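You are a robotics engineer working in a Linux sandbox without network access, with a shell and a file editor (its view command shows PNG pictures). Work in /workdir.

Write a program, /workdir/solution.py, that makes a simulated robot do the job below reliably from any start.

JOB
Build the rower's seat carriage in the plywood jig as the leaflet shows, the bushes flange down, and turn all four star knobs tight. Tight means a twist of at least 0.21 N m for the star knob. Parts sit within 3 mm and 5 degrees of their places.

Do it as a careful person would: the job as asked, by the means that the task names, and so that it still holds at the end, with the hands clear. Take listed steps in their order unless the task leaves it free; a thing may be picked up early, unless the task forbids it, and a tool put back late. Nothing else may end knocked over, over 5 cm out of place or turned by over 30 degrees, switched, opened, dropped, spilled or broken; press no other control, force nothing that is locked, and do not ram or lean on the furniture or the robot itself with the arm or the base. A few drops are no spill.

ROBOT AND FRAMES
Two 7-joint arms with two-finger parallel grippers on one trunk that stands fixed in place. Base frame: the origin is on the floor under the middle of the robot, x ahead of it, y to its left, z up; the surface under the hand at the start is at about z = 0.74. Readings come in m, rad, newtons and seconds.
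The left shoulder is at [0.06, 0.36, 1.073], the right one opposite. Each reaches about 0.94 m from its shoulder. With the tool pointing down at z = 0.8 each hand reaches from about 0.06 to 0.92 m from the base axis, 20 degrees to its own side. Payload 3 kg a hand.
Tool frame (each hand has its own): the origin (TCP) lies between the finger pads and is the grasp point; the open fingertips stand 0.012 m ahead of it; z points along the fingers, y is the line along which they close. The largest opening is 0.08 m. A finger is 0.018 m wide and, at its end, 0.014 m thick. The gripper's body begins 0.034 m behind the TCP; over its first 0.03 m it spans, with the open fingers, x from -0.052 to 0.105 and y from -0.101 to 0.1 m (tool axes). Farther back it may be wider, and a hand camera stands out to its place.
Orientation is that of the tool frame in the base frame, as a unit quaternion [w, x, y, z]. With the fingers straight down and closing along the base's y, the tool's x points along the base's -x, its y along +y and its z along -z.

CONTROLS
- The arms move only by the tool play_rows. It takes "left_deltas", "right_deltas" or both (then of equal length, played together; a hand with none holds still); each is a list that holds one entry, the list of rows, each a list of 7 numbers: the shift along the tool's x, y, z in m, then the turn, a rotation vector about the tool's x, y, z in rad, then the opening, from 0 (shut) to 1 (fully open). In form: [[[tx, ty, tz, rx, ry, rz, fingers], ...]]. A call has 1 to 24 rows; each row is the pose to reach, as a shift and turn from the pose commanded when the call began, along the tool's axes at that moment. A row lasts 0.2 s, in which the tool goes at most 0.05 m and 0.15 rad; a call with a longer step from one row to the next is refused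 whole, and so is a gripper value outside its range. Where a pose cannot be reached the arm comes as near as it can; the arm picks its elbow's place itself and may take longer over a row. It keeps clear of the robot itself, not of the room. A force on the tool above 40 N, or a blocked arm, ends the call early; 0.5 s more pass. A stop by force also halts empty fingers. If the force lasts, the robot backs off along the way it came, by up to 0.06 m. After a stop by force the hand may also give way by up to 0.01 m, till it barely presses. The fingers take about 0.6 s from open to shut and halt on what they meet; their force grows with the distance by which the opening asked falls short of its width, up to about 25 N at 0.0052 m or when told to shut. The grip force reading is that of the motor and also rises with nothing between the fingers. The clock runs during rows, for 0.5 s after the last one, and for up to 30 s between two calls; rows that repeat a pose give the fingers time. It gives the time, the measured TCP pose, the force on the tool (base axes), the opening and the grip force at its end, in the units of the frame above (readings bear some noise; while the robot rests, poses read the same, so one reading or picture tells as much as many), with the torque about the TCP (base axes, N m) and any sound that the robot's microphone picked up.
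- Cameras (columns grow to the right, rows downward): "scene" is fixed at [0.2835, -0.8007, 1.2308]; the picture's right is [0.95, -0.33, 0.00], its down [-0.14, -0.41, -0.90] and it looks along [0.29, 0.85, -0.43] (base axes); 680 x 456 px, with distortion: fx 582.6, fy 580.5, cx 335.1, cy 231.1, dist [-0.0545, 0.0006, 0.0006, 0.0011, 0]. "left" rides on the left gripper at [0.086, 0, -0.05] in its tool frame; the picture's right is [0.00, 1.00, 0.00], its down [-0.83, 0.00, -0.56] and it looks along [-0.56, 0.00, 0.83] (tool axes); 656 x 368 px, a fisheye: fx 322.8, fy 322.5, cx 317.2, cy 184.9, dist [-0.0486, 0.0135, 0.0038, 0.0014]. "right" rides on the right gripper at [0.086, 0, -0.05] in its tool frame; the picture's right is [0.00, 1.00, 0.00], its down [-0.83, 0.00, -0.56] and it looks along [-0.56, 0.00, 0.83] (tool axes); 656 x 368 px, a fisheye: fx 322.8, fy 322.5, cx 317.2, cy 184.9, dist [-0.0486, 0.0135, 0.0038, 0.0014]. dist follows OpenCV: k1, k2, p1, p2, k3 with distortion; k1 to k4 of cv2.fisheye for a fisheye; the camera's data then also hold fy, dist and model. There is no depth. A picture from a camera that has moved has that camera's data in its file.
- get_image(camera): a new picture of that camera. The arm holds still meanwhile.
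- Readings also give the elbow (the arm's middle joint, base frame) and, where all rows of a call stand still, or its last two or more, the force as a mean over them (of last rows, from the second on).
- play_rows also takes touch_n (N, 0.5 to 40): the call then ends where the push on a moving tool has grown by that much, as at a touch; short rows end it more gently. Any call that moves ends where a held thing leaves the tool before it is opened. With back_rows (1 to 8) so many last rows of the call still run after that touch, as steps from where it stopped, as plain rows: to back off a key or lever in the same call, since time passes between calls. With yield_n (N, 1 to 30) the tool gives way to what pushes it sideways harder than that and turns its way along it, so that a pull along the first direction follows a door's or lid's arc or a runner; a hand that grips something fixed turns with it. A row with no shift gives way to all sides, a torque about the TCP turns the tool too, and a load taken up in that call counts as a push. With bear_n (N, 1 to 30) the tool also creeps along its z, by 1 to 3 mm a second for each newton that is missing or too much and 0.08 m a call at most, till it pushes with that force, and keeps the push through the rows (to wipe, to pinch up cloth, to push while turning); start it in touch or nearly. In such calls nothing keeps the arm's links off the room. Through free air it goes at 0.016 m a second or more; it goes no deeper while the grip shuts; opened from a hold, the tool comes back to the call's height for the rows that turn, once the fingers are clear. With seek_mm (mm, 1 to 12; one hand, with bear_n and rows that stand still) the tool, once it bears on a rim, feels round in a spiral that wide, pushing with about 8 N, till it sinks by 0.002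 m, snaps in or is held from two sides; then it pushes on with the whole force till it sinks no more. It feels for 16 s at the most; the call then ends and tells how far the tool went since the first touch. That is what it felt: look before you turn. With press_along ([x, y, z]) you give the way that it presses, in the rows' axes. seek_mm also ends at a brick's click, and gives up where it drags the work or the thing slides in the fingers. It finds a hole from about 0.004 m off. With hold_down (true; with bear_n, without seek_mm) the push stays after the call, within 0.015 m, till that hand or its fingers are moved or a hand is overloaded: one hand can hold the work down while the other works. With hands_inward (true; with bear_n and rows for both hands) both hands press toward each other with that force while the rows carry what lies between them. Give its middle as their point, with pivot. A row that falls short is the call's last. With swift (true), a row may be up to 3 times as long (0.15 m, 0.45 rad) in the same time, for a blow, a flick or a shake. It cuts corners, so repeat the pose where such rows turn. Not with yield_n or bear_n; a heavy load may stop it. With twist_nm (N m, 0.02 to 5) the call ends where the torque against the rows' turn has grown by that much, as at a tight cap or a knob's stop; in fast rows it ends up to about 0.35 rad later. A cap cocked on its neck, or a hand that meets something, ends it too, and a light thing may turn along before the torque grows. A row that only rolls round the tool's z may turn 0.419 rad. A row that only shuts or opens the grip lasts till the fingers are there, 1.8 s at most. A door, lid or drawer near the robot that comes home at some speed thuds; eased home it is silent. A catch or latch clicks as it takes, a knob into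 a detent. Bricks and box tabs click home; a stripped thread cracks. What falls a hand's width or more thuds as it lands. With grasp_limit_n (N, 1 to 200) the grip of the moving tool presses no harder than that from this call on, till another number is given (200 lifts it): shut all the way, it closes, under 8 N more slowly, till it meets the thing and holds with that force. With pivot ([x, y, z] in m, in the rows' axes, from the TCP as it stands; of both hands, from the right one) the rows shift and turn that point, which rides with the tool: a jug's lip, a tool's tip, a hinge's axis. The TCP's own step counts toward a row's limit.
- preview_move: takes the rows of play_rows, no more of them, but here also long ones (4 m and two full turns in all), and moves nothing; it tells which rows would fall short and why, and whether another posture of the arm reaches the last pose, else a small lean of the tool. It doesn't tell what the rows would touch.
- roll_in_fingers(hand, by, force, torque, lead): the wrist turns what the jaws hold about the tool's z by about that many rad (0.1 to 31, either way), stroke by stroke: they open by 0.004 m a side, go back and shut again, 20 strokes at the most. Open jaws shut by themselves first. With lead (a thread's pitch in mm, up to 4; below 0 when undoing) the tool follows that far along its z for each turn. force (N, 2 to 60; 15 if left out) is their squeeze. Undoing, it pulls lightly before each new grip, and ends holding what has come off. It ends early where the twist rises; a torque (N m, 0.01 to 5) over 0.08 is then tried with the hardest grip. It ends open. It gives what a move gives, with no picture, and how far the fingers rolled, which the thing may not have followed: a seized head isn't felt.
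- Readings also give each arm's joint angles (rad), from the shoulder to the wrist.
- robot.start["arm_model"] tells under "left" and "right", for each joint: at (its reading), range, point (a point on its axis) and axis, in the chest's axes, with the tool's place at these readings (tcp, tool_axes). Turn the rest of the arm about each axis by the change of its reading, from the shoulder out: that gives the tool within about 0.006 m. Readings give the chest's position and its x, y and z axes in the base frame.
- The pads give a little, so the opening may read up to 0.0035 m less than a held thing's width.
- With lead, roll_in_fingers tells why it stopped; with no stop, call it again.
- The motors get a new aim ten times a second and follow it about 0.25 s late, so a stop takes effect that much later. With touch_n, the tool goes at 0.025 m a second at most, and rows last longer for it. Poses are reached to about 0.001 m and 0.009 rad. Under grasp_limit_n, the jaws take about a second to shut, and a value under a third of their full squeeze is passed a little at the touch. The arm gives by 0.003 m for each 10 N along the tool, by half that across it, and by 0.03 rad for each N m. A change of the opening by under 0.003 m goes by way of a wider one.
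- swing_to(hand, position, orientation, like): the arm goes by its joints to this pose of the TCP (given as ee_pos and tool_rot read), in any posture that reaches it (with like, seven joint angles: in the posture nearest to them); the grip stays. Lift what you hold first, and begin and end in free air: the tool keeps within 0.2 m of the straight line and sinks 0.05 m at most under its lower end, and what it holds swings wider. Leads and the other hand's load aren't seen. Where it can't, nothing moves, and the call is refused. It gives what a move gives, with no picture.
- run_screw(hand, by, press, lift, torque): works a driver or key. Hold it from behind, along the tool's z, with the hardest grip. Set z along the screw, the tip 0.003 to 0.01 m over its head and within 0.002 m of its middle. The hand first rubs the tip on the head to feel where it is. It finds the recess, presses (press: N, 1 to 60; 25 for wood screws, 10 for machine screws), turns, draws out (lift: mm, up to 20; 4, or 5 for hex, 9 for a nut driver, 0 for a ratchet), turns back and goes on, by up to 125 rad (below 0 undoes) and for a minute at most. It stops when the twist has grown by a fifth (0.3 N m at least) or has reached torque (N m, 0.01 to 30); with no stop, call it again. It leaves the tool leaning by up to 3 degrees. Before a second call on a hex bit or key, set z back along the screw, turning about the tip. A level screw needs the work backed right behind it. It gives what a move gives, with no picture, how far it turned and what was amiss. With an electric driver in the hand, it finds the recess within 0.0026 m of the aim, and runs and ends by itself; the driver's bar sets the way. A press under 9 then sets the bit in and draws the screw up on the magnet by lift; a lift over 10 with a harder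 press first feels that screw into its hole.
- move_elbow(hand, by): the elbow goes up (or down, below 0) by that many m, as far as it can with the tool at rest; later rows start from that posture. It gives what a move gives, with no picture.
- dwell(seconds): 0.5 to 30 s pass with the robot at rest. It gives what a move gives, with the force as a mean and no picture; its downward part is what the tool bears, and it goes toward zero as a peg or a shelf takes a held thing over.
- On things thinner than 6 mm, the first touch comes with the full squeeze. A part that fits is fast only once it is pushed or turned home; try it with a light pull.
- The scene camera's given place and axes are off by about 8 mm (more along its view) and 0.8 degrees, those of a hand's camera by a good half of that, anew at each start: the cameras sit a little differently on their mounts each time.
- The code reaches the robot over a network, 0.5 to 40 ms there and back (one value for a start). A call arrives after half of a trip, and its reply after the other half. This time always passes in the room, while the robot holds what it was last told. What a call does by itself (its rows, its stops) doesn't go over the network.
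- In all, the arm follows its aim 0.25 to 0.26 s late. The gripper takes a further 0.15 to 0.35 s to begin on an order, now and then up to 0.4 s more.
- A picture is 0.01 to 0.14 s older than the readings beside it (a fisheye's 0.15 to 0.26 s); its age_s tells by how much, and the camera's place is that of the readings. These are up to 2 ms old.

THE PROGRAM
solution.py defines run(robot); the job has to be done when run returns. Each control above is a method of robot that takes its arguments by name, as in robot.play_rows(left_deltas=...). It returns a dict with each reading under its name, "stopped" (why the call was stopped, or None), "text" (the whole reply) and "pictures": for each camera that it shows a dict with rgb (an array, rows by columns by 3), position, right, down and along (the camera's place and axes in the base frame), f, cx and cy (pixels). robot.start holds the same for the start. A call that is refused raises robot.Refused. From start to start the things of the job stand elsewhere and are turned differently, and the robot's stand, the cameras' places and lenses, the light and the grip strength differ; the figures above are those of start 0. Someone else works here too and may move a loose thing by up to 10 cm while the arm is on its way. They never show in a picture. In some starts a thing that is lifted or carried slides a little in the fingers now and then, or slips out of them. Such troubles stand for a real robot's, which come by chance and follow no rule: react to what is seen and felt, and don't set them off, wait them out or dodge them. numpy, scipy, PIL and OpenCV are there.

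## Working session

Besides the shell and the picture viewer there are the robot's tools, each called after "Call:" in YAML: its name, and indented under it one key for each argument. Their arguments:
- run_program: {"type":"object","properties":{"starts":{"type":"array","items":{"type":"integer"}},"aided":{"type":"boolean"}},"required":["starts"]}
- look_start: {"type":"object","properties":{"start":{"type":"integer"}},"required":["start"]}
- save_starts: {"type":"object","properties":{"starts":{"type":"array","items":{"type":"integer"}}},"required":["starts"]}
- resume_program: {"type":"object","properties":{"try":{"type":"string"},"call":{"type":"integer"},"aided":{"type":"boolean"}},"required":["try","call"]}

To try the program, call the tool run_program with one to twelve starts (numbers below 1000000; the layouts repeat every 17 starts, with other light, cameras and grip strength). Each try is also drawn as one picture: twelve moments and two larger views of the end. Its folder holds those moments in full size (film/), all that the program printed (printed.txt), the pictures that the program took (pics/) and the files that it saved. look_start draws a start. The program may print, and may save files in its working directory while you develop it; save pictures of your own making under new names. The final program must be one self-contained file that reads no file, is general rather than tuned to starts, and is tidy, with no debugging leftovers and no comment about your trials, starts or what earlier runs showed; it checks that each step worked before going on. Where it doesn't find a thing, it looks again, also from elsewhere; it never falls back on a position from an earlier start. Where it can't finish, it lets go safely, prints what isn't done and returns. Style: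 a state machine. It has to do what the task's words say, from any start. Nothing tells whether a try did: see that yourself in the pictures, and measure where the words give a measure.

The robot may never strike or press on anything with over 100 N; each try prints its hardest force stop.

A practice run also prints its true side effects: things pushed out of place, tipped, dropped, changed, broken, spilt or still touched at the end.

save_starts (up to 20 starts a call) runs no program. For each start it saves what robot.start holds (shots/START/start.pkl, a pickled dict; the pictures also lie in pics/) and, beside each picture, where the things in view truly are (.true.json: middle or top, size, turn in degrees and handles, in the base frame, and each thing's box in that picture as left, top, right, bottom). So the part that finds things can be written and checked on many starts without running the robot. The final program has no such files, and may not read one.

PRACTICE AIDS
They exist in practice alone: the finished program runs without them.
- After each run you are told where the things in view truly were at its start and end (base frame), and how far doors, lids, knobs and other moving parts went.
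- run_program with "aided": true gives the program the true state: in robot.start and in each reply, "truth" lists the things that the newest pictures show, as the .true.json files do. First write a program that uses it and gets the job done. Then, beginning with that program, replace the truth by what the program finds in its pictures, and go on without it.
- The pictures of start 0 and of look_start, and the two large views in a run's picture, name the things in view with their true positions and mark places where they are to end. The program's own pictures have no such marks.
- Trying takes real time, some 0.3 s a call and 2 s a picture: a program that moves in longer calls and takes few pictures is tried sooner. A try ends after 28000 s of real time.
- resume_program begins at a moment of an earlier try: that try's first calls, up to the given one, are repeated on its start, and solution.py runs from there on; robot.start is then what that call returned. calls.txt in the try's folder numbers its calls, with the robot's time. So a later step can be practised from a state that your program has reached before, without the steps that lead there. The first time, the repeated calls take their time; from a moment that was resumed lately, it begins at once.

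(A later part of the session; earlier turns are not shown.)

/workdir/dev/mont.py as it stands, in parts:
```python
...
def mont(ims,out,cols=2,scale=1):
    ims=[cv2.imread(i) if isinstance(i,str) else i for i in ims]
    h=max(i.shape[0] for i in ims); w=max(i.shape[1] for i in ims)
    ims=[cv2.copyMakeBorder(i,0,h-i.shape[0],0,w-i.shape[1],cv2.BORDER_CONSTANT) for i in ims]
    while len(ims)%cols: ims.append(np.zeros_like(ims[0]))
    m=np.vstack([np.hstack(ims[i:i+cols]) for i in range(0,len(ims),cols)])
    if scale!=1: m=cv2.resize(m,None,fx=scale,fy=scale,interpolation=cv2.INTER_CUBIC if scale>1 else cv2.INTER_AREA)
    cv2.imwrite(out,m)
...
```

```bash
cd /workdir; grep -E "^go|reach|stopped|joint angles" runs/003_start0/printed.txt | cut -c1-700 | head -60
```

```text
go right [ 0.45 -0.45  1.05] err mm [-2.5  0.1  0. ] rot mrad [-4. -2. -2.] t 2.0 []
{'stopped': None, 'text': 'left hand would fall short: row 1 (row 1: the arm is stretched; short by 0.243 m and 0.0 rad; no clear posture reaches the last pose from here)', 'left hand would fall short': 'row 1 (row 1: the arm is stretched; short by 0.243 m and 0.0 rad; no clear posture reaches the last pose from here)', 'pictures': {}}
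{'stopped': None, 'text': 'every row is in reach', 'every row is in reach': '', 'pictures': {}}
go left [0.6929 0.05   0.9425] err mm [-5.9  8.7  2.5] rot mrad [  0.  -19.8   0. ] t 4.7 []
left_joint angles: [0.337, 1.175, 0.155, 0.499, 0.077, 1.96, 0.445]
left hand out of reach, approached as far as the arm can: row 8 (row 8: the arm is stretched; short by 0.011 m and 0.017 rad)
right_joint angles: [0.007, -0.443, -0.223, 2.571, -0.113, 1.007, -0.138]
go left [0.6898 0.05   0.8843] err mm [-0.1  0.3  0.3] rot mrad [1.4 3.  2.4] t 6.7 []
go left [0.6198 0.05   0.9026] err mm [ 1.2  0.5 -1.3] rot mrad [-4.  2. -4.] t 10.0 []
go left [0.5582 0.05   0.9159] err mm [ 1.2 -1.4  1.5] rot mrad [ 1.  -2.7  7.9] t 12.8 []
go left [0.6553 0.0483 0.8889] err mm [ 0.8  1.  -0.1] rot mrad [ 0.3  0.2 -1.3] t 15.8 []
go left [0.6573 0.0399 0.9073] err mm [-1.   0.5 -0.2] rot mrad [-0.9  2.5 -6.4] t 18.6 []
go left [0.656  0.0828 0.8843] err mm [0.1 0.2 0. ] rot mrad [ 3.  -4.2 -0.7] t 21.0 []
go left [0.6858 0.0657 0.8843] err mm [-0.3 -0.9  1.6] rot mrad [4.7 1.9 2.7] t 24.2 []
go left [0.6553 0.0517 0.8889] err mm [-0.1  0.6 -1.3] rot mrad [0.5 2.1 1.4] t 27.8 []
go left [0.6573 0.0601 0.9073] err mm [-0.3 -0.3  0.9] rot mrad [-2.1  2.7  7.6] t 30.6 []
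go left [0.656  0.0172 0.8843] err mm [-0.5  0.4  1.4] rot mrad [-2.3 -4.2 -2.1] t 33.1 []
go left [0.6664 0.05   0.8885] err mm [ 0.1 -0.1 -1.4] rot mrad [ 0.3  5.3 -2. ] t 37.1 []
go left [0.45 0.45 1.05] err mm [-3.2  0.6 -1.8] rot mrad [ 2. -6.  2.] t 41.0 []
go right [0.6929 0.05   0.9425] err mm [-25.3 -50.9  10.7] rot mrad [  3.8 -57.1   1.1] t 44.4 []
left_joint angles: [-0.117, -0.435, -0.108, 2.578, -0.056, 0.995, -0.185]
right_joint angles: [0.422, 1.162, 0.138, 0.499, 0.108, 1.92, 0.518]
right hand out of reach, approached as far as the arm can: row 12 (row 12: the arm is stretched; short by 0.015 m and 0.017 rad)
go right [0.6898 0.05   0.8843] err mm [-21.7 -50.3  67.1] rot mrad [ 3.9 -7.1  1. ] t 46.2 []
left_joint angles: [-0.117, -0.435, -0.108, 2.578, -0.056, 0.995, -0.185]
right_joint angles: [0.424, 1.169, 0.138, 0.49, 0.106, 1.92, 0.52]
right hand out of reach, approached as far as the arm can: row 1 (row 1: the arm is stretched; short by 0.042 m and 0.0 rad)
go right [0.6198 0.05   0.9026] err mm [ 0.4  1.2 -0. ] rot mrad [-2.  2.  4.] t 49.0 []
go right [0.5582 0.05   0.9159] err mm [ 1.4 -1.1 -2.3] rot mrad [-3.7 -8.6  2.5] t 51.0 []
go right [0.6553 0.0483 0.8889] err mm [-1.5 -0.8  1.7] rot mrad [ 3.4  3.5 -2.8] t 54.2 []
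go right [0.6573 0.0399 0.9073] err mm [ 0.4  0.2 -0.2] rot mrad [ 0.1  1.3 -2.1] t 57.0 []
go right [0.656  0.0828 0.8843] err mm [-1.2  0.4 -1.1] rot mrad [-0.8 -2.5 -3.1] t 59.5 []
go right [0.6858 0.0657 0.8843] err mm [-31.7  17.6  -0.3] rot mrad [ 525.6   -1.1 -969. ] t 61.3 []
left_joint angles: [-0.117, -0.435, -0.108, 2.578, -0.056, 0.995, -0.185]
right_joint angles: [0.747, 1.283, 0.002, 0.473, -0.374, 1.717, -0.848]
right hand out of reach, approached as far as the arm can: row 1 (row 1: the arm is stretched; short by 0.005 m and 0.14 rad)
go right [0.6553 0.0517 0.8889] err mm [-1.8 30.5 -5.1] rot mrad [  807.    138.9 -2234.3] t 63.1 []
left_joint angles: [-0.117, -0.435, -0.108, 2.578, -0.056, 0.995, -0.185]
right_joint angles: [0.759, 1.276, -0.051, 0.487, -0.316, 1.714, -0.827]
right hand out of reach, approached as far as the arm can: row 1 (row 1: the arm is stretched; short by 0.001 m and 0.105 rad)
go right [0.6573 0.0601 0.9073] err mm [-0.5  0.2  0.8] rot mrad [ 1.6 -5.9 -2. ] t 70.2 []
go right [0.656  0.0172 0.8843] err mm [-1.  -0.4  1. ] rot mrad [-1.9  1.7 -3.4] t 72.6 []
go right [0.6664 0.05   0.8885] err mm [-11.7 -33.1  -3. ] rot mrad [-616.9  148.  1447.5] t 75.2 []
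left_joint angles: [-0.117, -0.435, -0.108, 2.578, -0.056, 0.995, -0.185]
right_joint angles: [-0.567, 1.723, 1.593, 1.686, -1.497, 1.162, -3.641]
right hand out of reach, approached as far as the arm can: row 1 (row 1: joint 2, 7 at its end (1 is at the shoulder); short by 0.003 m and 0.105 rad)
go right [ 0.45 -0.45  1.05] err mm [ 202.1  463.3 -163.3] rot mrad [-387.   380.3 1527.9] t 77.1 []
```

```bash
cd /workdir; python3 - <<'E'
import pickle,numpy as np
from scipy.spatial.transform import Rotation as Rot
np.set_printoptions(precision=4,suppress=True)
L=pickle.load(open('runs/003_start0/log.pkl','rb'))
for d in L:
    p,R=d['tool']; C=np.array([d['right'],d['down'],d['along']]).T
    print(d['cam'],p,(R.T@(d['position']-p)*1000).round(2),Rot.from_matrix(R.T@C).as_rotvec())
from dev.mont import mont
mont([d['rgb'][:,:,::-1].copy() for d in [L[i] for i in (1,2,5,6,10,11)]],'pics/a.png',2,1)
E
```

```text
left [0.6871 0.0592 0.9453] [ 85.61   0.   -51.12] [-0.4653 -0.4664  1.5185]
left [0.6897 0.0505 0.8839] [ 85.57  -0.08 -50.96] [-0.4674 -0.4672  1.5206]
left [0.621  0.0505 0.9013] [ 85.4    0.04 -50.23] [-0.4655 -0.4673  1.5191]
left [0.5593 0.0486 0.9174] [ 85.3   -0.33 -50.43] [-0.4672 -0.4652  1.52  ]
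left [0.656  0.0495 0.8887] [ 85.98  -0.74 -50.7 ] [-0.4679 -0.4651  1.5181]
left [0.6562 0.0404 0.9071] [ 86.16  -0.82 -50.4 ] [-0.4682 -0.4668  1.5174]
left [0.6561 0.0828 0.8843] [ 86.11  -0.58 -50.58] [-0.4671 -0.4652  1.5196]
left [0.6861 0.0658 0.8854] [ 85.63  -0.06 -50.86] [-0.4668 -0.4655  1.5206]
left [0.6552 0.0522 0.8876] [ 85.79   0.62 -50.82] [-0.465  -0.4688  1.52  ]
left [0.6571 0.0596 0.9078] [ 86.07   0.67 -50.42] [-0.4674 -0.468   1.5184]
left [0.6554 0.0175 0.8859] [ 85.98   0.78 -50.01] [-0.4671 -0.4697  1.5179]
left [0.6666 0.0501 0.8873] [ 85.63  -0.15 -50.81] [-0.4673 -0.4671  1.519 ]
right [ 0.6676 -0.0012  0.9534] [ 86.74  -0.28 -50.12] [-0.4664 -0.4669  1.5175]
right [ 0.6681 -0.0004  0.9514] [ 86.92  -0.28 -50.03] [-0.4673 -0.4673  1.5176]
right [0.6201 0.0512 0.9025] [ 87.     0.03 -50.23] [-0.4664 -0.4664  1.5193]
right [0.5596 0.0491 0.9138] [ 86.85  -0.33 -50.42] [-0.4674 -0.4678  1.5176]
right [0.6536 0.0476 0.8907] [ 86.89   0.34 -50.41] [-0.4666 -0.4653  1.5189]
right [0.6578 0.0397 0.9072] [ 86.32   0.61 -50.37] [-0.4681 -0.466   1.5192]
right [0.6541 0.0833 0.884 ] [ 86.46   0.12 -50.37] [-0.4686 -0.4668  1.5177]
right [0.6541 0.0833 0.884 ] [ 86.26   0.22 -50.45] [-0.4665 -0.4669  1.5178]
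right [0.6538 0.082  0.8837] [ 86.24   0.5  -50.34] [-0.4672 -0.4658  1.5187]
right [0.6569 0.0602 0.9082] [ 85.96  -0.59 -50.47] [-0.4675 -0.469   1.5194]
right [0.655  0.0171 0.8853] [ 85.9  -0.5 -50.6] [-0.4674 -0.4697  1.5196]
right [0.6546 0.0171 0.8854] [ 85.91  -0.8  -50.56] [-0.4673 -0.4679  1.5198]
```

View /workdir/pics/a.png

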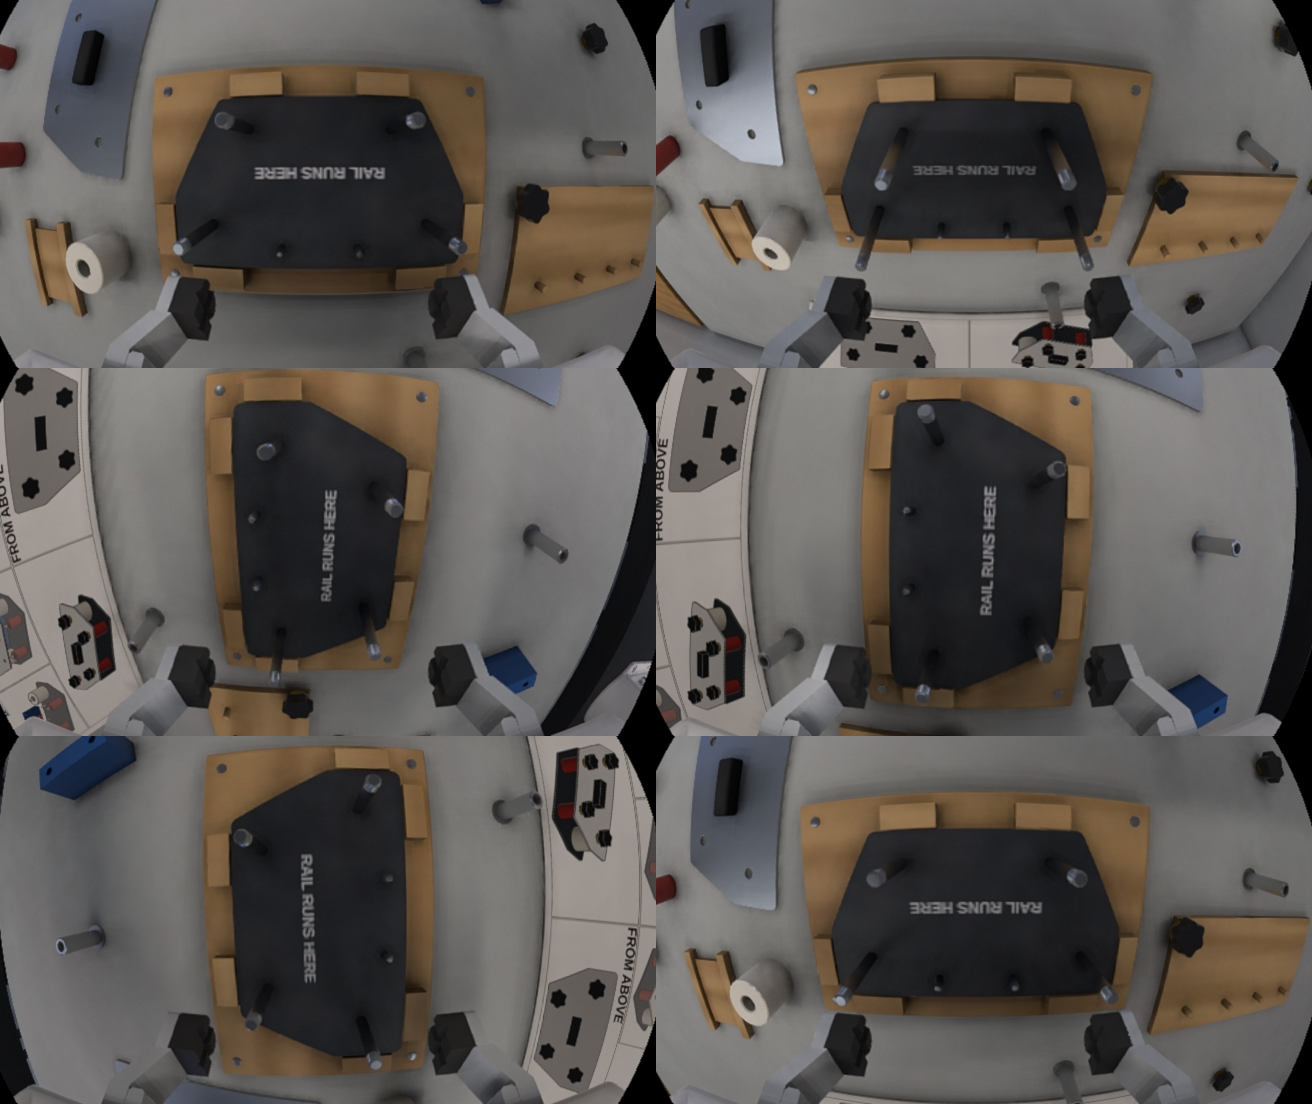

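```bash
cd /workdir; cat > dev/v0.py <<'E'
import numpy as np, cv2, pickle
from scipy.spatial.transform import Rotation as Rot
from scipy.optimize import least_squares
np.set_printoptions(precision=4,suppress=True,linewidth=160)
def ortho(M):
    u,_,vt=np.linalg.svd(M); return u@vt
class V:
    def __init__(s,d):
        s.d=d; s.rgb=d['rgb']; s.p0=np.array(d['position'],float); s.R0=ortho(np.array([d['right'],d['down'],d['along']]).T)
        s.K=np.array([d['f'],d['fy'],d['cx'],d['cy']]); s.k=np.array(d['dist']); s.set(np.zeros(6))
    def set(s,c):
        s.p=s.p0+s.R0@c[:3]; s.R=s.R0@Rot.from_rotvec(c[3:6]).as_matrix()
    def proj(s,P):
        q=(P-s.p)@s.R; r=np.hypot(q[...,0],q[...,1])+1e-12; t=np.arctan2(r,q[...,2]); t2=t*t; k=s.k
        td=t*(1+t2*(k[0]+t2*(k[1]+t2*(k[2]+t2*k[3]))))/r
        return np.stack([s.K[0]*q[...,0]*td+s.K[2],s.K[1]*q[...,1]*td+s.K[3]],-1)
    def rect(s,c,half,z,res):
        # picture as seen from above: columns = -y, rows = -x
        a=np.arange(-half[0],half[0]+1e-9,res); b=np.arange(-half[1],half[1]+1e-9,res)
        X,Y=np.meshgrid(c[0]-a,c[1]-b,indexing='ij')
        uv=s.proj(np.stack([X,Y,np.full_like(X,z)],-1)).astype(np.float32)
        return cv2.remap(s.rgb,uv[...,0],uv[...,1],cv2.INTER_CUBIC)
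E
cat > dev/ba0.py <<'E'
from v0 import *
import sys
L=pickle.load(open('../runs/003_start0/log.pkl','rb'))
out={}
for h in('left','right'):
    vs=[V(d) for d in L if d['cam']==h]
    F=np.array([[0.640,0.05+y,0.756] for y in(-0.032,0,0.032)]+[[0.657+a*0.072,0.05+b*0.118,0.753] for a in(-1,1) for b in(-1,1)])
    c=np.zeros(6); res=0.0003
    for it in range(7):
        obs=[]
        for v in vs: v.set(c)
        for j,f in enumerate(F):
            half=np.array([0.012,0.016]) if j<3 else np.array([0.007,0.007])
            m=0.012 if it==0 else 0.004
            if j>=3:
                if it<2: continue
                for i,v in enumerate(vs):
                    im=v.rect(f,half+0.002,f[2],res).astype(np.float32)
                    sat=(im[...,0]-im[...,2])/(im.sum(-1)+30)
                    w=np.clip((np.percentile(sat,60)*0.8-sat)/np.percentile(sat,60),0,0.5)
                    A=(w>0.25).sum()*res**2
                    if not 2.5e-5<A<7e-5: continue
                    yy,xx=np.indices(w.shape); o=np.array([(w*yy).sum(),(w*xx).sum()])/w.sum()-(np.array(w.shape)-1)/2
                    obs.append((i,j,v.proj(f-[o[0]*res,o[1]*res,0])))
                continue
            ref=vs[1].rect(f,half,f[2],res).astype(np.float32).mean(-1)
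            for i,v in enumerate(vs):
                im=v.rect(f,half+m,f[2],res).astype(np.float32).mean(-1)
                r=cv2.matchTemplate(im,ref,cv2.TM_CCOEFF_NORMED); a,b=np.unravel_index(r.argmax(),r.shape)
                if r.max()<0.7 or a in(0,r.shape[0]-1) or b in(0,r.shape[1]-1): continue
                da=(r[a-1,b]-r[a+1,b])/(2*(r[a-1,b]-2*r[a,b]+r[a+1,b])); db=(r[a,b-1]-r[a,b+1])/(2*(r[a,b-1]-2*r[a,b]+r[a,b+1]))
                o=np.array([a+da,b+db])-(np.array(r.shape)-1)/2
                obs.append((i,j,v.proj(f-[o[0]*res,o[1]*res,0])))
        def fun(x):
            for v in vs: v.set(x[:6])
            P=x[6:].reshape(-1,3)
            return np.concatenate([vs[i].proj(P[j])-uv for i,j,uv in obs]+[x[:3]*20,x[3:6]*10,(P-F).ravel()*10])
        s=least_squares(fun,np.r_[c,F.ravel()],loss='soft_l1',f_scale=0.3); c=s.x[:6]; F=s.x[6:].reshape(-1,3)
    r=s.fun[:2*len(obs)].reshape(-1,2)
    print(h,len(obs),'rms',np.sqrt((r**2).mean()),'med',np.median(abs(r)),'corr',c*1000); print(F)
    for i in range(len(vs)): print(i,r[[k for k,o in enumerate(obs) if o[0]==i]].mean(0).round(2),end='; ')
    print(); out[h]=c
    for v in vs: v.set(c)
    if h=='left':
        cv2.imwrite('../pics/a.png',np.vstack([np.median([v.rect([0.657,0.05],[0.09,0.14],z,0.00025) for v in vs],0).astype(np.uint8)[...,::-1] for z in(0.756,0.825)]))
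pickle.dump(out,open('cal0.pkl','wb'))
E
cd dev; python3 ba0.py
```

```text
left 78 rms 0.31020791087807 med 0.11690132461301062 corr [ -1.9765  -1.7385  -6.7429  -3.835    2.3602 -10.9895]
[[ 0.6386  0.0187  0.7623]
 [ 0.638   0.0506  0.7622]
 [ 0.6378  0.0824  0.7622]
 [ 0.588  -0.0668  0.7533]
 [ 0.5849  0.165   0.7523]
 [ 0.7319 -0.0651  0.7521]
 [ 0.7285  0.1663  0.7536]]
0 [-0.02 -0.01]; 1 [0.29 0.07]; 2 [ 0.08 -0.2 ]; 3 [ 0.18 -0.01]; 4 [-0.03  0.1 ]; 5 [ 0.04 -0.  ]; 6 [-0.01 -0.02]; 7 [-0.19 -0.13]; 8 [0.12 0.12]; 9 [-0.06 -0.  ]; 10 [0.02 0.06]; 11 [ 0.03 -0.01]; 
right 82 rms 0.2757211436576257 med 0.12499347673413297 corr [-2.1815  0.1538  1.6939 -7.6522  2.3659  2.8787]
[[ 0.6406  0.0166  0.7621]
 [ 0.6412  0.0478  0.7621]
 [ 0.6422  0.0792  0.7621]
 [ 0.5843 -0.0666  0.7528]
 [ 0.5849  0.1666  0.7526]
 [ 0.729  -0.0669  0.7526]
 [ 0.7299  0.1665  0.7517]]
0 [0.03 0.16]; 1 [ 0.09 -0.01]; 2 [-0.18  0.09]; 3 [-0.11  0.15]; 4 [-0.31 -0.04]; 5 [-0.08  0.07]; 6 [0.25 0.12]; 7 [ 0.28 -0.03]; 8 [-0.05 -0.1 ]; 9 [-0.09 -0.38]; 10 [-0.04 -0.14]; 11 [0.19 0.1 ]; /workdir/dev/ba0.py:20: RuntimeWarning: invalid value encountered in divide
  w=np.clip((np.percentile(sat,60)*0.8-sat)/np.percentile(sat,60),0,0.5)
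/workdir/dev/ba0.py:20: RuntimeWarning: divide by zero encountered in divide
  w=np.clip((np.percentile(sat,60)*0.8-sat)/np.percentile(sat,60),0,0.5)
```

View /workdir/pics/a.png

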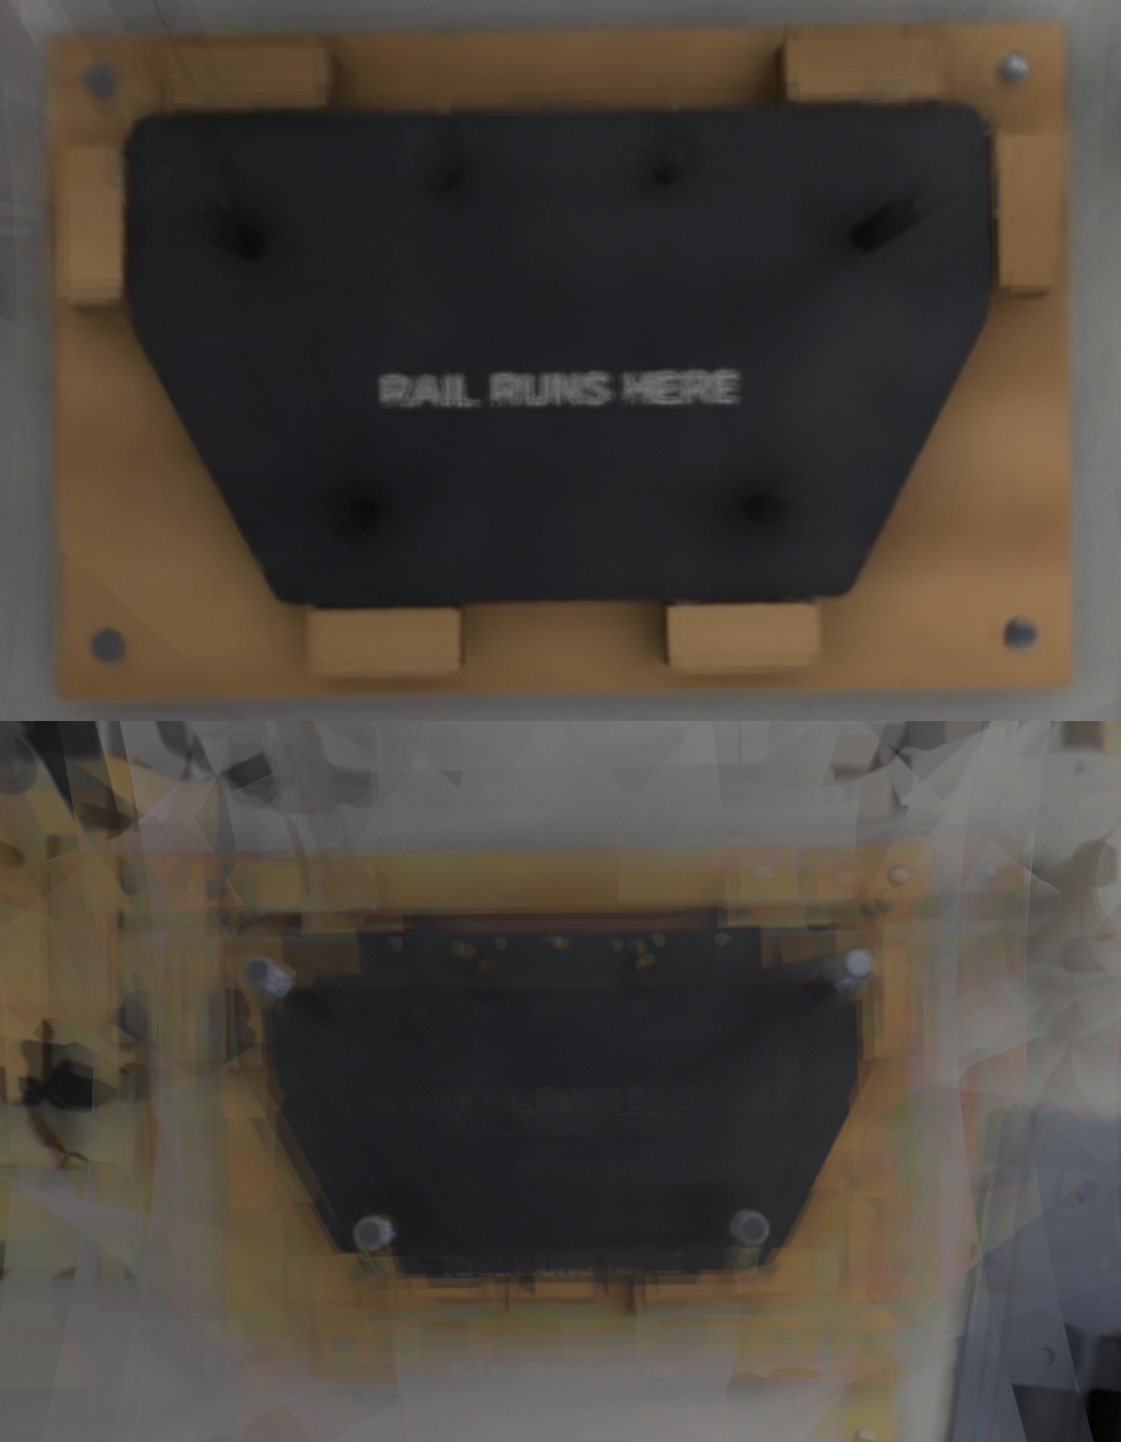

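```bash
cd /workdir; cat > dev/base1.py <<'E'
import numpy as np, pickle, time, cv2
from scipy.spatial.transform import Rotation as Rot
np.set_printoptions(precision=4,suppress=True,linewidth=160)
DOWN=np.diag([-1.,1,-1])
def quat_R(q): return Rot.from_quat([q[1],q[2],q[3],q[0]]).as_matrix()
def rot(v): return cv2.Rodrigues(np.asarray(v,float))[0]
def rotvec(R): return Rot.from_matrix(R).as_rotvec()
def Rz(a): return rot([0,0,a])
def Ry(a): return rot([0,a,0])
def Rx(a): return rot([a,0,0])
def split(R):
    z=-R[:,2]; ax=np.cross([0,0,1],z); n=np.linalg.norm(ax)
    tilt=ax/max(n,1e-12)*np.arctan2(n,z[2]); Y=rot(tilt).T@R@DOWN
    return np.arctan2(Y[1,0],Y[0,0]),tilt
class B:
    def __init__(s,robot):
        s.r=robot; s.last=robot.start; s.log=[]; s.op={}; s.cmd={}
        for h in('left','right'):
            s.op[h]=min(1,robot.start[h+'_opening']/0.08); s.cmd[h]=s.pose(h)
    def pose(s,h): return np.array(s.last[h+'_ee_pos']),quat_R(s.last[h+'_tool_rot'])
    def play(s,h,poses,**k):
        p0,R0=s.cmd[h]
        rows=[[*map(float,R0.T@(p-p0)),*map(float,rotvec(R0.T@R)),float(s.op[h])] for p,R in poses]
        s.last=s.r.play_rows(**{h+'_deltas':[rows]},**k); s.cmd[h]=poses[-1]
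        extra=[l for l in s.last['text'].split('\n') if not l.startswith(('left_','right_','chest','clock')) and 'joints allow' not in l]
        if s.last['stopped'] or extra:
            print('  NOTE',s.last['stopped'],extra); s.cmd[h]=s.pose(h)
        return s.last
    def go(s,h,p,R=None,op=None,step=0.04,**k):
        if op is not None: s.op[h]=op
        p0,R0=s.cmd[h]; p=np.array(p,float)
        if R is None: R=R0
        y0,t0=split(R0); y1,t1=split(R); sg=1 if h=='left' else -1
        y0,y1=[sg*((sg*y+4.2)%(2*np.pi)-4.2) for y in(y0,y1)]
        n=max(1,int(np.ceil(max(np.linalg.norm(p-p0)/step,(abs(y1-y0)+np.linalg.norm(t1-t0))/0.14))))
        P=[(p0+(p-p0)*a,rot(t0+(t1-t0)*a)@Rz(y0+(y1-y0)*a)@DOWN) for a in np.arange(1,n+1)/n]
        for i in range(0,n,20):
            s.play(h,P[i:i+20],**k)
            if s.last['stopped']: break
        return s.last
    def st(s,h,tag=''):
        p,R=s.pose(h); pc,Rc=s.cmd[h]; L=s.last
        print(tag,'t',L['clock'],'p',p,'e',((p-pc)*1000).round(1),(rotvec(R@Rc.T)*1000).round(0),'F',L[h+'_ft_force'],'T',L[h+'_ft_torque'],'o',L[h+'_opening'],L[h+'_gripper_force'])
    def dwell(s,t=0.5): s.last=s.r.dwell(seconds=t)
    def pic(s,h,name=''):
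        r=s.r.get_image(camera=h)
        d=dict(r['pictures'][h]); d['name']=name
        if h!='scene': d['tool']=s.pose(h); d['cmd']=s.cmd[h]; d['q']=s.last[h+'_joint angles']; d['opening']=s.last[h+'_opening']
        d['truth']=r.get('truth'); d['cam']=h
        s.log.append(d); return d
    def save(s,f='log.pkl'): pickle.dump(s.log,open(f,'wb'))
def look(b,h,T,yaw,pitch,dist,name='',roll=0,off=(0,0,0)):
    R=Rz(yaw)@Ry(pitch)@Rx(roll)@DOWN
    p=np.array(T)-R@(np.array([0.086,0,-0.05])+np.array([-0.56,0,0.83])*dist)+off
    b.go(h,p,R); b.st(h,name); return b.pic(h,name)
E
cat dev/base1.py > solution.py; cat >> solution.py <<'E'
def run(robot):
    b=B(robot)
    T=[0.657,0.05,0.77]
    b.go('right',[0.40,-0.45,1.05],DOWN)
    for h,sg in (('left',1),('right',-1)):
        for yaw,pitch,dist,roll,off in [(0,0.3,0.2,0,(0,0,0)),(0,0,0.2,0,(0,0.12,0)),(0,0,0.2,0,(0,-0.10,0)),(0,0,0.2,0,(-0.1,0,0)),(0,0,0.2,0,(0.07,0,0)),(0,-0.3,0.24,0,(0,0,0)),(0,0,0.32,0,(0,0,0)),
              (0,0,0.22,0.4,(0,0,0)),(0,0,0.22,-0.25,(0,0,0)),(0.9,0.1,0.2,0,(0,0,0)),(0.9,0.1,0.2,0,(-0.08,0.06,0)),(-0.9,0.1,0.2,0,(0,0,0)),(-1.6,0.0,0.2,0,(0,0,0)),(-1.6,0.0,0.2,0,(-0.1,0,0)),(-1.6,0.4,0.2,0,(0.0,0,0)),(-2.4,0.2,0.2,0,(0,0,0)),(-3.14,0.3,0.2,0,(0,0,0)),(-3.14,0.3,0.2,0,(0,0.1,0))]:
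            look(b,h,T,yaw*sg,pitch,dist,'jig',-roll*sg,np.array(off)*[1,sg,1])
        if h=='left':
            b.go(h,[0.6,0.2,0.95],DOWN); b.st(h,'a'); b.dwell(); b.st(h,'dw'); b.dwell(2); b.st(h,'dw')
            for d in [(0.0005,0,0)]*4+[(-0.0005,0,0)]*4+[(0,0.0003,0)]*4+[(0,-0.001,0)]*2+[(0,0,-0.001)]*2+[(0,0,-0.02)]*3+[(0,0,0.02)]*3:
                b.go(h,b.cmd[h][0]+d); b.st(h,str(d))
            b.go(h,[0.5,0.45,1.1],Rz(1.2)@Ry(-0.3)@DOWN); b.pic(h,'wall')
            b.go(h,[0.4,0.45,1.1],Rz(1.4)@Ry(-0.3)@DOWN); b.pic(h,'wall')
            b.go(h,[0.7,0.4,1.1],Rz(0.5)@Ry(-0.3)@DOWN); b.pic(h,'wall')
        b.go(h,[0.40,sg*0.45,1.05],DOWN)
    b.save()
E
```

```text
(no output)
```

Call:
run_program:
  starts: [0]

```text
start 0: the program ran to its end; ended at 112 s after 108 calls; force stops 0; side effects: none; picture: runs/004_start0/film.png
truly, at the start (base frame, m): flanged bush middle [0.817, 0.137, 0.766], turned -84.0 degrees; large roller middle [0.721, -0.137, 0.764], turned -103.0 degrees; flanged bush middle [0.823, 0.236, 0.766], turned -45.0 degrees; large roller middle [0.697, -0.369, 0.764], turned -116.0 degrees; flanged bush middle [0.622, 0.321, 0.766], turned -81.0 degrees; small roller middle [0.507, -0.319, 0.764], turned 84.0 degrees; flanged bush middle [0.454, 0.038, 0.766], turned -142.0 degrees; small roller middle [0.625, -0.282, 0.764], turned 167.0 degrees; seat block middle [0.457, 0.194, 0.766], turned 17.0 degrees; cover plate middle [0.542, -0.161, 0.751], turned -8.0 degrees; star knob middle [0.672, 0.222, 0.76], turned 9.0 degrees; star knob middle [0.886, 0.384, 0.751], turned -174.0 degrees; star knob middle [0.672, 0.539, 0.751], turned 143.0 degrees; star knob middle [0.506, 0.336, 0.751], turned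 -163.0 degrees; peg board middle [0.72, 0.345, 0.752], turned -90.0 degrees; plate rest middle [0.745, -0.23, 0.746], turned -90.0 degrees
truly, at the end (base frame, m): flanged bush middle [0.817, 0.137, 0.766], turned -84.0 degrees; large roller middle [0.721, -0.137, 0.764], turned -103.0 degrees; flanged bush middle [0.823, 0.236, 0.766], turned -45.0 degrees; large roller middle [0.697, -0.369, 0.764], turned -116.0 degrees; flanged bush middle [0.622, 0.321, 0.766], turned -81.0 degrees; small roller middle [0.507, -0.319, 0.764], turned 84.0 degrees; flanged bush middle [0.454, 0.038, 0.766], turned -142.0 degrees; small roller middle [0.625, -0.282, 0.764], turned 167.0 degrees; seat block middle [0.457, 0.194, 0.766], turned 17.0 degrees; cover plate middle [0.542, -0.161, 0.751], turned -8.0 degrees; star knob middle [0.672, 0.222, 0.76], turned 9.0 degrees; star knob middle [0.886, 0.384, 0.751], turned -174.0 degrees; star knob middle [0.672, 0.539, 0.751], turned 143.0 degrees; star knob middle [0.506, 0.336, 0.751], turned -163.0 degrees
-2.  0.  0.] F [-0.2, -0.8, 0.0] T [-0.03, 0.0, 0.01] o 0.0798 0.1
(0, 0, 0.02) t 62.4 p [0.6003 0.1985 0.9272] e [ 0.3 -0.7 -0.8] [-2.  0.  0.] F [-0.6, 0.3, 0.4] T [0.0, 0.02, 0.01] o 0.0798 0.0
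(0, 0, 0.02) t 63.1 p [0.6001 0.1986 0.9473] e [ 0.1 -0.6 -0.7] [-2. -2.  0.] F [0.1, 0.8, -0.1] T [0.0, -0.01, 0.01] o 0.0798 0.1
jig t 75.5 p [0.665  0.0514 0.8868] e [-1.4  1.4 -1.7] [ 0. -1.  2.] F [0.5, 0.1, 0.9] T [-0.02, 0.02, -0.01] o 0.08 0.1
jig t 77.6 p [ 0.6324 -0.069   0.8846] e [ 1.4  1.  -1.4] [4. 2. 4.] F [0.3, -0.7, -1.1] T [0.03, -0.04, 0.0] o 0.08 0.0
jig t 80.2 p [0.6327 0.1466 0.8849] e [ 1.7 -3.4 -1.1] [4. 2. 2.] F [0.8, -0.1, 0.0] T [0.01, 0.03, -0.01] o 0.08 0.1
jig t 82.3 p [0.5325 0.0508 0.8864] e [1.5 0.8 0.4] [ 0. -2.  2.] F [-0.4, -0.3, 0.3] T [0.01, 0.0, 0.01] o 0.08 0.0
jig t 83.9 p [0.7022 0.0508 0.8866] e [1.2 0.8 0.6] [0. 2. 2.] F [0.4, 0.1, -0.6] T [-0.06, -0.03, 0.0] o 0.08 0.0
jig t 85.3 p [0.5663 0.0501 0.8978] e [-0.4  0.1 -0.4] [ 4. -1.  3.] F [0.8, -0.2, -0.9] T [0.05, 0.04, 0.01] o 0.08 0.2
jig t 86.5 p [0.5632 0.0511 0.9867] e [-0.6  1.1  1.1] [-2.  0.  6.] F [0.1, -0.4, -0.7] T [-0.05, 0.0, 0.04] o 0.08 0.1
jig t 87.8 p [ 0.6215 -0.001   0.8937] e [1.7 0.6 1.6] [-1. -3.  4.] F [-0.2, -0.1, -0.1] T [-0.03, -0.02, -0.02] o 0.08 0.0
jig t 89.4 p [0.6211 0.0817 0.8972] e [ 1.3 -1.1 -1.3] [ 1.  4. -0.] F [-0.3, -0.5, 0.1] T [0.04, 0.04, 0.04] o 0.08 0.1
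jig t 91.8 p [0.6486 0.0617 0.8872] e [ 0.5  0.5 -0.8] [-0. -2. -1.] F [0.4, -0.6, -0.2] T [0.01, 0.0, 0.01] o 0.08 0.0
jig t 93.2 p [0.5674 0.0023 0.8884] e [-0.7  1.1  0.4] [ 1. -5.  3.] F [0.9, -0.2, 1.7] T [0.01, 0.05, -0.01] o 0.08 0.0
jig t 96.5 p [0.6481 0.0384 0.8877] e [-0.  -0.4 -0.3] [1. 3. 4.] F [0.1, -0.7, 0.1] T [-0.04, 0.01, 0.01] o 0.08 0.0
jig t 98.3 p [0.6574 0.024  0.8858] e [-0.4 -0.  -0.2] [ 0. -3.  5.] F [0.1, 0.0, 0.3] T [0.0, 0.05, 0.02] o 0.08 0.0
jig t 99.5 p [0.558  0.0228 0.8843] e [ 0.2 -1.2 -1.7] [ 0. -6.  0.] F [0.6, 0.7, 0.4] T [0.03, 0.04, -0.01] o 0.08 0.1
jig t 100.9 p [0.6553 0.0695 0.8839] e [-1.1 -1.7 -3.1] [ 1.  2. -4.] F [-0.6, -0.5, -0.7] T [-0.02, -0.04, 0.05] o 0.08 0.0
jig t 103.1 p [0.6587 0.0483 0.8889] e [-0.1 -0.1  0. ] [-4.  2.  3.] F [0.3, -0.5, 0.3] T [-0.01, -0.02, 0.01] o 0.08 0.0
jig t 105.1 p [0.6474 0.0504 0.8893] e [-0.2  0.4  0.8] [ 2. -3.  2.] F [-0.1, 0.6, -0.1] T [-0.04, 0.02, 0.01] o 0.08 0.1
jig t 106.3 p [ 0.6478 -0.0508  0.8874] e [ 0.2 -0.8 -1.1] [ 2. -3. -0.] F [0.6, -0.5, 0.5] T [0.02, -0.01, 0.0] o 0.08 0.1
```

```bash
cd /workdir; cut -c1-200 runs/004_start0/printed.txt | sed 's/ F .*//' | head -70
```

```text
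jig t 4.5 p [0.6662 0.0496 0.8891] e [-0.2 -0.4  0.6] [ 8.  1. -3.]
jig t 6.0 p [0.63   0.1699 0.8867] e [-1.  -0.1  0.7] [-4.  2.  4.]
jig t 7.8 p [ 0.6309 -0.0511  0.885 ] e [-0.1 -1.1 -1. ] [2. 4. 4.]
jig t 9.2 p [0.5302 0.0511 0.8853] e [-0.8  1.1 -0.7] [-6.  0.  4.]
jig t 10.8 p [0.7005 0.0491 0.8878] e [-0.5 -0.9  1.8] [-2.  6.  2.]
jig t 13.0 p [0.5675 0.0488 0.8973] e [ 0.8 -1.2 -0.9] [-2.  5. -2.]
jig t 14.3 p [0.5647 0.0495 0.9844] e [ 0.9 -0.5 -1.2] [-4.  2.  0.]
jig t 16.5 p [0.621  0.0997 0.891 ] e [ 1.2 -1.9 -1.1] [ 3.  2. -2.]
jig t 18.1 p [0.6201 0.0184 0.8969] e [ 0.3  1.2 -1.6] [3. 3. 4.]
jig t 20.4 p [0.6479 0.0381 0.8875] e [-0.2 -0.7 -0.5] [ 1. -4.  3.]
jig t 21.6 p [0.5672 0.098  0.8884] e [-0.9 -0.8  0.4] [-1. -3. -1.]
jig t 25.0 p [0.6476 0.0612 0.8879] e [-0.5  0.  -0.1] [-0.  2.  1.]
jig t 26.8 p [0.6577 0.075  0.8855] e [-0.1 -1.  -0.5] [ 6. -0.  1.]
jig t 28.8 p [0.5594 0.0748 0.8876] e [ 1.6 -1.2  1.6] [ 6. -0.  4.]
jig t 30.7 p [0.659  0.0281 0.8877] e [ 2.6 -0.7  0.7] [-1. -0.  3.]
jig t 33.6 p [0.6597 0.0511 0.8893] e [ 0.9 -0.5  0.4] [-2. -3.  1.]
jig t 35.6 p [0.6474 0.0501 0.8887] e [-0.2  0.1  0.2] [ 4.  1. -3.]
jig t 37.0 p [0.6471 0.1485 0.8881] e [-0.5 -1.5 -0.4] [ 2.  1. -3.]
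a t 43.1 p [0.5998 0.1999 0.9499] e [-0.2 -0.1 -0.1] [-2.  0.  4.]
dw t 44.1 p [0.5999 0.2    0.95  ] e [-0.1  0.   0. ] [-2. -2.  0.]
dw t 46.6 p [0.5999 0.2    0.95  ] e [-0.1  0.   0. ] [-2. -2.  0.]
(0.0005, 0, 0) t 47.4 p [0.601  0.1998 0.9504] e [ 0.5 -0.2  0.4] [-2.  0.  0.]
(0.0005, 0, 0) t 48.1 p [0.6013 0.2006 0.9502] e [0.3 0.6 0.2] [-2. -2.  0.]
(0.0005, 0, 0) t 48.9 p [0.6013 0.2005 0.9502] e [-0.2  0.5  0.2] [-2. -2.  0.]
(0.0005, 0, 0) t 49.6 p [0.6022 0.2    0.9501] e [0.2 0.  0.1] [-2.  0.  0.]
(-0.0005, 0, 0) t 50.4 p [0.6019 0.1992 0.9502] e [ 0.4 -0.8  0.2] [-2. -2.  0.]
(-0.0005, 0, 0) t 51.1 p [0.601  0.1997 0.9501] e [ 0.  -0.3  0.1] [-2. -2.  0.]
(-0.0005, 0, 0) t 51.9 p [0.6011 0.1997 0.9501] e [ 0.6 -0.3  0.1] [-2. -2.  0.]
(-0.0005, 0, 0) t 52.6 p [0.601  0.1997 0.9501] e [ 1.  -0.3  0.1] [-2. -2.  0.]
(0, 0.0003, 0) t 53.3 p [0.6002 0.2011 0.95  ] e [0.2 0.8 0. ] [-2. -2.  0.]
(0, 0.0003, 0) t 54.1 p [0.6002 0.201  0.95  ] e [0.2 0.4 0. ] [-2. -2.  0.]
(0, 0.0003, 0) t 54.8 p [0.6002 0.201  0.95  ] e [0.2 0.1 0. ] [-2. -2.  0.]
(0, 0.0003, 0) t 55.6 p [0.6002 0.201  0.95  ] e [ 0.2 -0.2  0. ] [-2. -2.  0.]
(0, -0.001, 0) t 56.3 p [0.5995 0.1995 0.9501] e [-0.5 -0.7  0.1] [-2. -2.  0.]
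(0, -0.001, 0) t 57.0 p [0.5993 0.1985 0.9499] e [-0.7 -0.7 -0.1] [-2. -2.  0.]
(0, 0, -0.001) t 57.8 p [0.6007 0.1992 0.9491] e [0.7 0.  0.1] [-2. -2.  0.]
(0, 0, -0.001) t 58.5 p [0.5997 0.1995 0.9479] e [-0.3  0.3 -0.1] [-2. -2.  0.]
(0, 0, -0.02) t 59.3 p [0.5996 0.198  0.9293] e [-0.4 -1.2  1.3] [-2. -2.  0.]
(0, 0, -0.02) t 60.0 p [0.599  0.1983 0.9084] e [-1.  -0.9  0.4] [-2. -2.  0.]
(0, 0, -0.02) t 60.8 p [0.6001 0.1984 0.888 ] e [ 0.1 -0.8  0. ] [-2. -2.  0.]
(0, 0, 0.02) t 61.5 p [0.6001 0.1991 0.9067] e [ 0.1 -0.1 -1.3] [-2.  0.  0.]
(0, 0, 0.02) t 62.4 p [0.6003 0.1985 0.9272] e [ 0.3 -0.7 -0.8] [-2.  0.  0.]
(0, 0, 0.02) t 63.1 p [0.6001 0.1986 0.9473] e [ 0.1 -0.6 -0.7] [-2. -2.  0.]
jig t 75.5 p [0.665  0.0514 0.8868] e [-1.4  1.4 -1.7] [ 0. -1.  2.]
jig t 77.6 p [ 0.6324 -0.069   0.8846] e [ 1.4  1.  -1.4] [4. 2. 4.]
jig t 80.2 p [0.6327 0.1466 0.8849] e [ 1.7 -3.4 -1.1] [4. 2. 2.]
jig t 82.3 p [0.5325 0.0508 0.8864] e [1.5 0.8 0.4] [ 0. -2.  2.]
jig t 83.9 p [0.7022 0.0508 0.8866] e [1.2 0.8 0.6] [0. 2. 2.]
jig t 85.3 p [0.5663 0.0501 0.8978] e [-0.4  0.1 -0.4] [ 4. -1.  3.]
jig t 86.5 p [0.5632 0.0511 0.9867] e [-0.6  1.1  1.1] [-2.  0.  6.]
jig t 87.8 p [ 0.6215 -0.001   0.8937] e [1.7 0.6 1.6] [-1. -3.  4.]
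jig t 89.4 p [0.6211 0.0817 0.8972] e [ 1.3 -1.1 -1.3] [ 1.  4. -0.]
jig t 91.8 p [0.6486 0.0617 0.8872] e [ 0.5  0.5 -0.8] [-0. -2. -1.]
jig t 93.2 p [0.5674 0.0023 0.8884] e [-0.7  1.1  0.4] [ 1. -5.  3.]
jig t 96.5 p [0.6481 0.0384 0.8877] e [-0.  -0.4 -0.3] [1. 3. 4.]
jig t 98.3 p [0.6574 0.024  0.8858] e [-0.4 -0.  -0.2] [ 0. -3.  5.]
jig t 99.5 p [0.558  0.0228 0.8843] e [ 0.2 -1.2 -1.7] [ 0. -6.  0.]
jig t 100.9 p [0.6553 0.0695 0.8839] e [-1.1 -1.7 -3.1] [ 1.  2. -4.]
jig t 103.1 p [0.6587 0.0483 0.8889] e [-0.1 -0.1  0. ] [-4.  2.  3.]
jig t 105.1 p [0.6474 0.0504 0.8893] e [-0.2  0.4  0.8] [ 2. -3.  2.]
jig t 106.3 p [ 0.6478 -0.0508  0.8874] e [ 0.2 -0.8 -1.1] [ 2. -3. -0.]
```

```bash
cd /workdir/dev; cat > ba1.py <<'E'
from v0 import *
import sys,warnings; warnings.simplefilter('ignore')
L=[d for d in pickle.load(open('../runs/004_start0/log.pkl','rb')) if d['name']=='jig']
out=pickle.load(open('cal0.pkl','rb'))
def inview(v,f):
    uv=v.proj(f); return 20<uv[0]<636 and 20<uv[1]<265
for h in('left','right'):
    vs=[V(d) for d in L if d['cam']==h]
    F=np.array([[0.640,0.05+y,0.7622] for y in(-0.032,0,0.032)]+[[0.657+a*0.072,0.05+b*0.1166,0.7527] for a in(-1,1) for b in(-1,1)])
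    c=out[h]; res=0.0003
    for it in range(4):
        obs=[]
        for v in vs: v.set(c)
        for j,f in enumerate(F):
            half=np.array([0.010,0.016]) if j<3 else np.array([0.007,0.007])
            m=0.005
            if j>=3:
                for i,v in enumerate(vs):
                    if not inview(v,f): continue
                    im=v.rect(f,half+0.002,f[2],res).astype(np.float32)
                    sat=(im[...,0]-im[...,2])/(im.sum(-1)+30)
                    w=np.clip((np.percentile(sat,60)*0.8-sat)/np.percentile(sat,60),0,0.5)
                    A=(w>0.25).sum()*res**2
                    if not 3.5e-5<A<7e-5: continue
                    yy,xx=np.indices(w.shape); o=np.array([(w*yy).sum(),(w*xx).sum()])/w.sum()-(np.array(w.shape)-1)/2
                    obs.append((i,j,v.proj(f-[o[0]*res,o[1]*res,0])))
                continue
            ref=vs[0].rect(f,half,f[2],res).astype(np.float32).mean(-1)
            for i,v in enumerate(vs):
                if not inview(v,f): continue
                im=v.rect(f,half+m,f[2],res).astype(np.float32).mean(-1)
                r=cv2.matchTemplate(im,ref,cv2.TM_CCOEFF_NORMED); a,b=np.unravel_index(r.argmax(),r.shape)
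                if r.max()<0.8 or a in(0,r.shape[0]-1) or b in(0,r.shape[1]-1): continue
                da=(r[a-1,b]-r[a+1,b])/(2*(r[a-1,b]-2*r[a,b]+r[a+1,b])); db=(r[a,b-1]-r[a,b+1])/(2*(r[a,b-1]-2*r[a,b]+r[a,b+1]))
                o=np.array([a+da,b+db])-(np.array(r.shape)-1)/2
                obs.append((i,j,v.proj(f-[o[0]*res,o[1]*res,0])))
        def fun(x,intr=0):
            for v in vs: v.set(x[:6]); v.K=np.array([v.d['f'],v.d['fy'],v.d['cx'],v.d['cy']])+intr*x[6:10]; v.k=np.array(v.d['dist'])+[intr*x[10],0,0,0]
            P=x[11:].reshape(-1,3)
            return np.concatenate([(vs[i].proj(P[j])-uv)*(1 if j<3 else 0.5) for i,j,uv in obs]+[x[:3]*10,x[3:6]*5,x[6:11]*0.01,(P-F).ravel()*10])
        s=least_squares(fun,np.r_[c,np.zeros(5),F.ravel()],loss='soft_l1',f_scale=0.2); c=s.x[:6]; F=s.x[11:].reshape(-1,3)
    r=s.fun[:2*len(obs)].reshape(-1,2)
    print(h,len(obs),'rms',np.sqrt((r**2).mean()),'med',np.median(abs(r)),'corr',c*1000); print(F)
    for i in range(len(vs)): print(i,r[[k for k,o in enumerate(obs) if o[0]==i]].mean(0).round(2),end='; ')
    print(); out[h]=c
    s=least_squares(fun,s.x,loss='soft_l1',f_scale=0.2,args=(1,)); r=s.fun[:2*len(obs)]
    print('intr rms',np.sqrt((r**2).mean()),'med',np.median(abs(r)),'corr',s.x[:6]*1000,s.x[6:11]); print(s.x[11:].reshape(-1,3)[3:].ravel())
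pickle.dump(out,open('cal1.pkl','wb'))
E
python3 ba1.py
```

```text
left 54 rms 0.7793579289954796 med 0.22095360601698033 corr [-0.3911 -4.7976 -6.6261 -9.2541 -3.7384  1.1335]
[[ 0.635   0.0193  0.7608]
 [ 0.6354  0.0508  0.7611]
 [ 0.6324  0.0819  0.7601]
 [ 0.5858 -0.0662  0.75  ]
 [ 0.5859  0.1673  0.7492]
 [ 0.7318 -0.0675  0.7483]
 [ 0.7329  0.1672  0.7476]]
0 [ 0.1  -0.79]; 1 [0.13 0.12]; 2 [-0.33  0.11]; 3 [-0.36  0.08]; 4 [2.08 1.96]; 5 [-0.1  0.1]; 6 [0.28 0.07]; 7 [0.58 0.28]; 8 [-0.27 -0.15]; 9 [-0.29  0.21]; 10 [-0.27  0.09]; 11 [-0.04  0.08]; 12 [-3.87 -0.05]; 13 [-0.14 -0.14]; 14 [0.02 0.26]; 15 [-0.05  0.01]; 16 [-0.21  0.11]; 17 [ 0.92 -0.1 ]; 
intr rms 0.7576684373490573 med 0.249701950938384 corr [-0.3506 -5.4221 -6.6266  5.8348  4.8529  1.747 ] [ 0.1831  0.0444  2.7072 -5.4222  0.0003]
[ 0.5857 -0.0659  0.7503  0.586   0.1672  0.7494  0.7314 -0.067   0.749   0.7328  0.167   0.7478]
right 77 rms 1.1028765165271008 med 0.358488510344273 corr [ -2.3821  -3.4786   3.1981 -24.5448   3.2496   0.7842]
[[ 0.6357  0.0209  0.7622]
 [ 0.635   0.0521  0.762 ]
 [ 0.6331  0.0824  0.7621]
 [ 0.585  -0.0658  0.7532]
 [ 0.5853  0.1655  0.7523]
 [ 0.7292 -0.0663  0.7521]
 [ 0.7294  0.1647  0.7528]]
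0 [ 0.34 -1.58]; 1 [-0.13  0.29]; 2 [-0.36 -0.39]; 3 [-0.53 -0.08]; 4 [-3.92  0.6 ]; 5 [1.84 0.4 ]; 6 [-0.27  0.65]; 7 [-2.32  0.46]; 8 [1.2  0.36]; 9 [-0.01  0.16]; 10 [ 0.07 -0.25]; 11 [-0.21 -0.21]; 12 [ 0.11 -0.2 ]; 13 [1.12 1.7 ]; 14 [-0.57  0.8 ]; 15 [ 0.34 -0.29]; 16 [ 0.02 -0.09]; 17 [-0.19 -0.43]; 
intr rms 1.0426827009780857 med 0.32521859474633175 corr [ -2.8894  -5.1026  -0.8381 -31.3543  32.0409   1.126 ] [ 6.024   7.8964  8.5617 -0.4448 -0.0148]
[ 0.5852 -0.0658  0.754   0.5854  0.1651  0.753   0.7288 -0.0658  0.7531  0.7289  0.1644  0.754 ]
```

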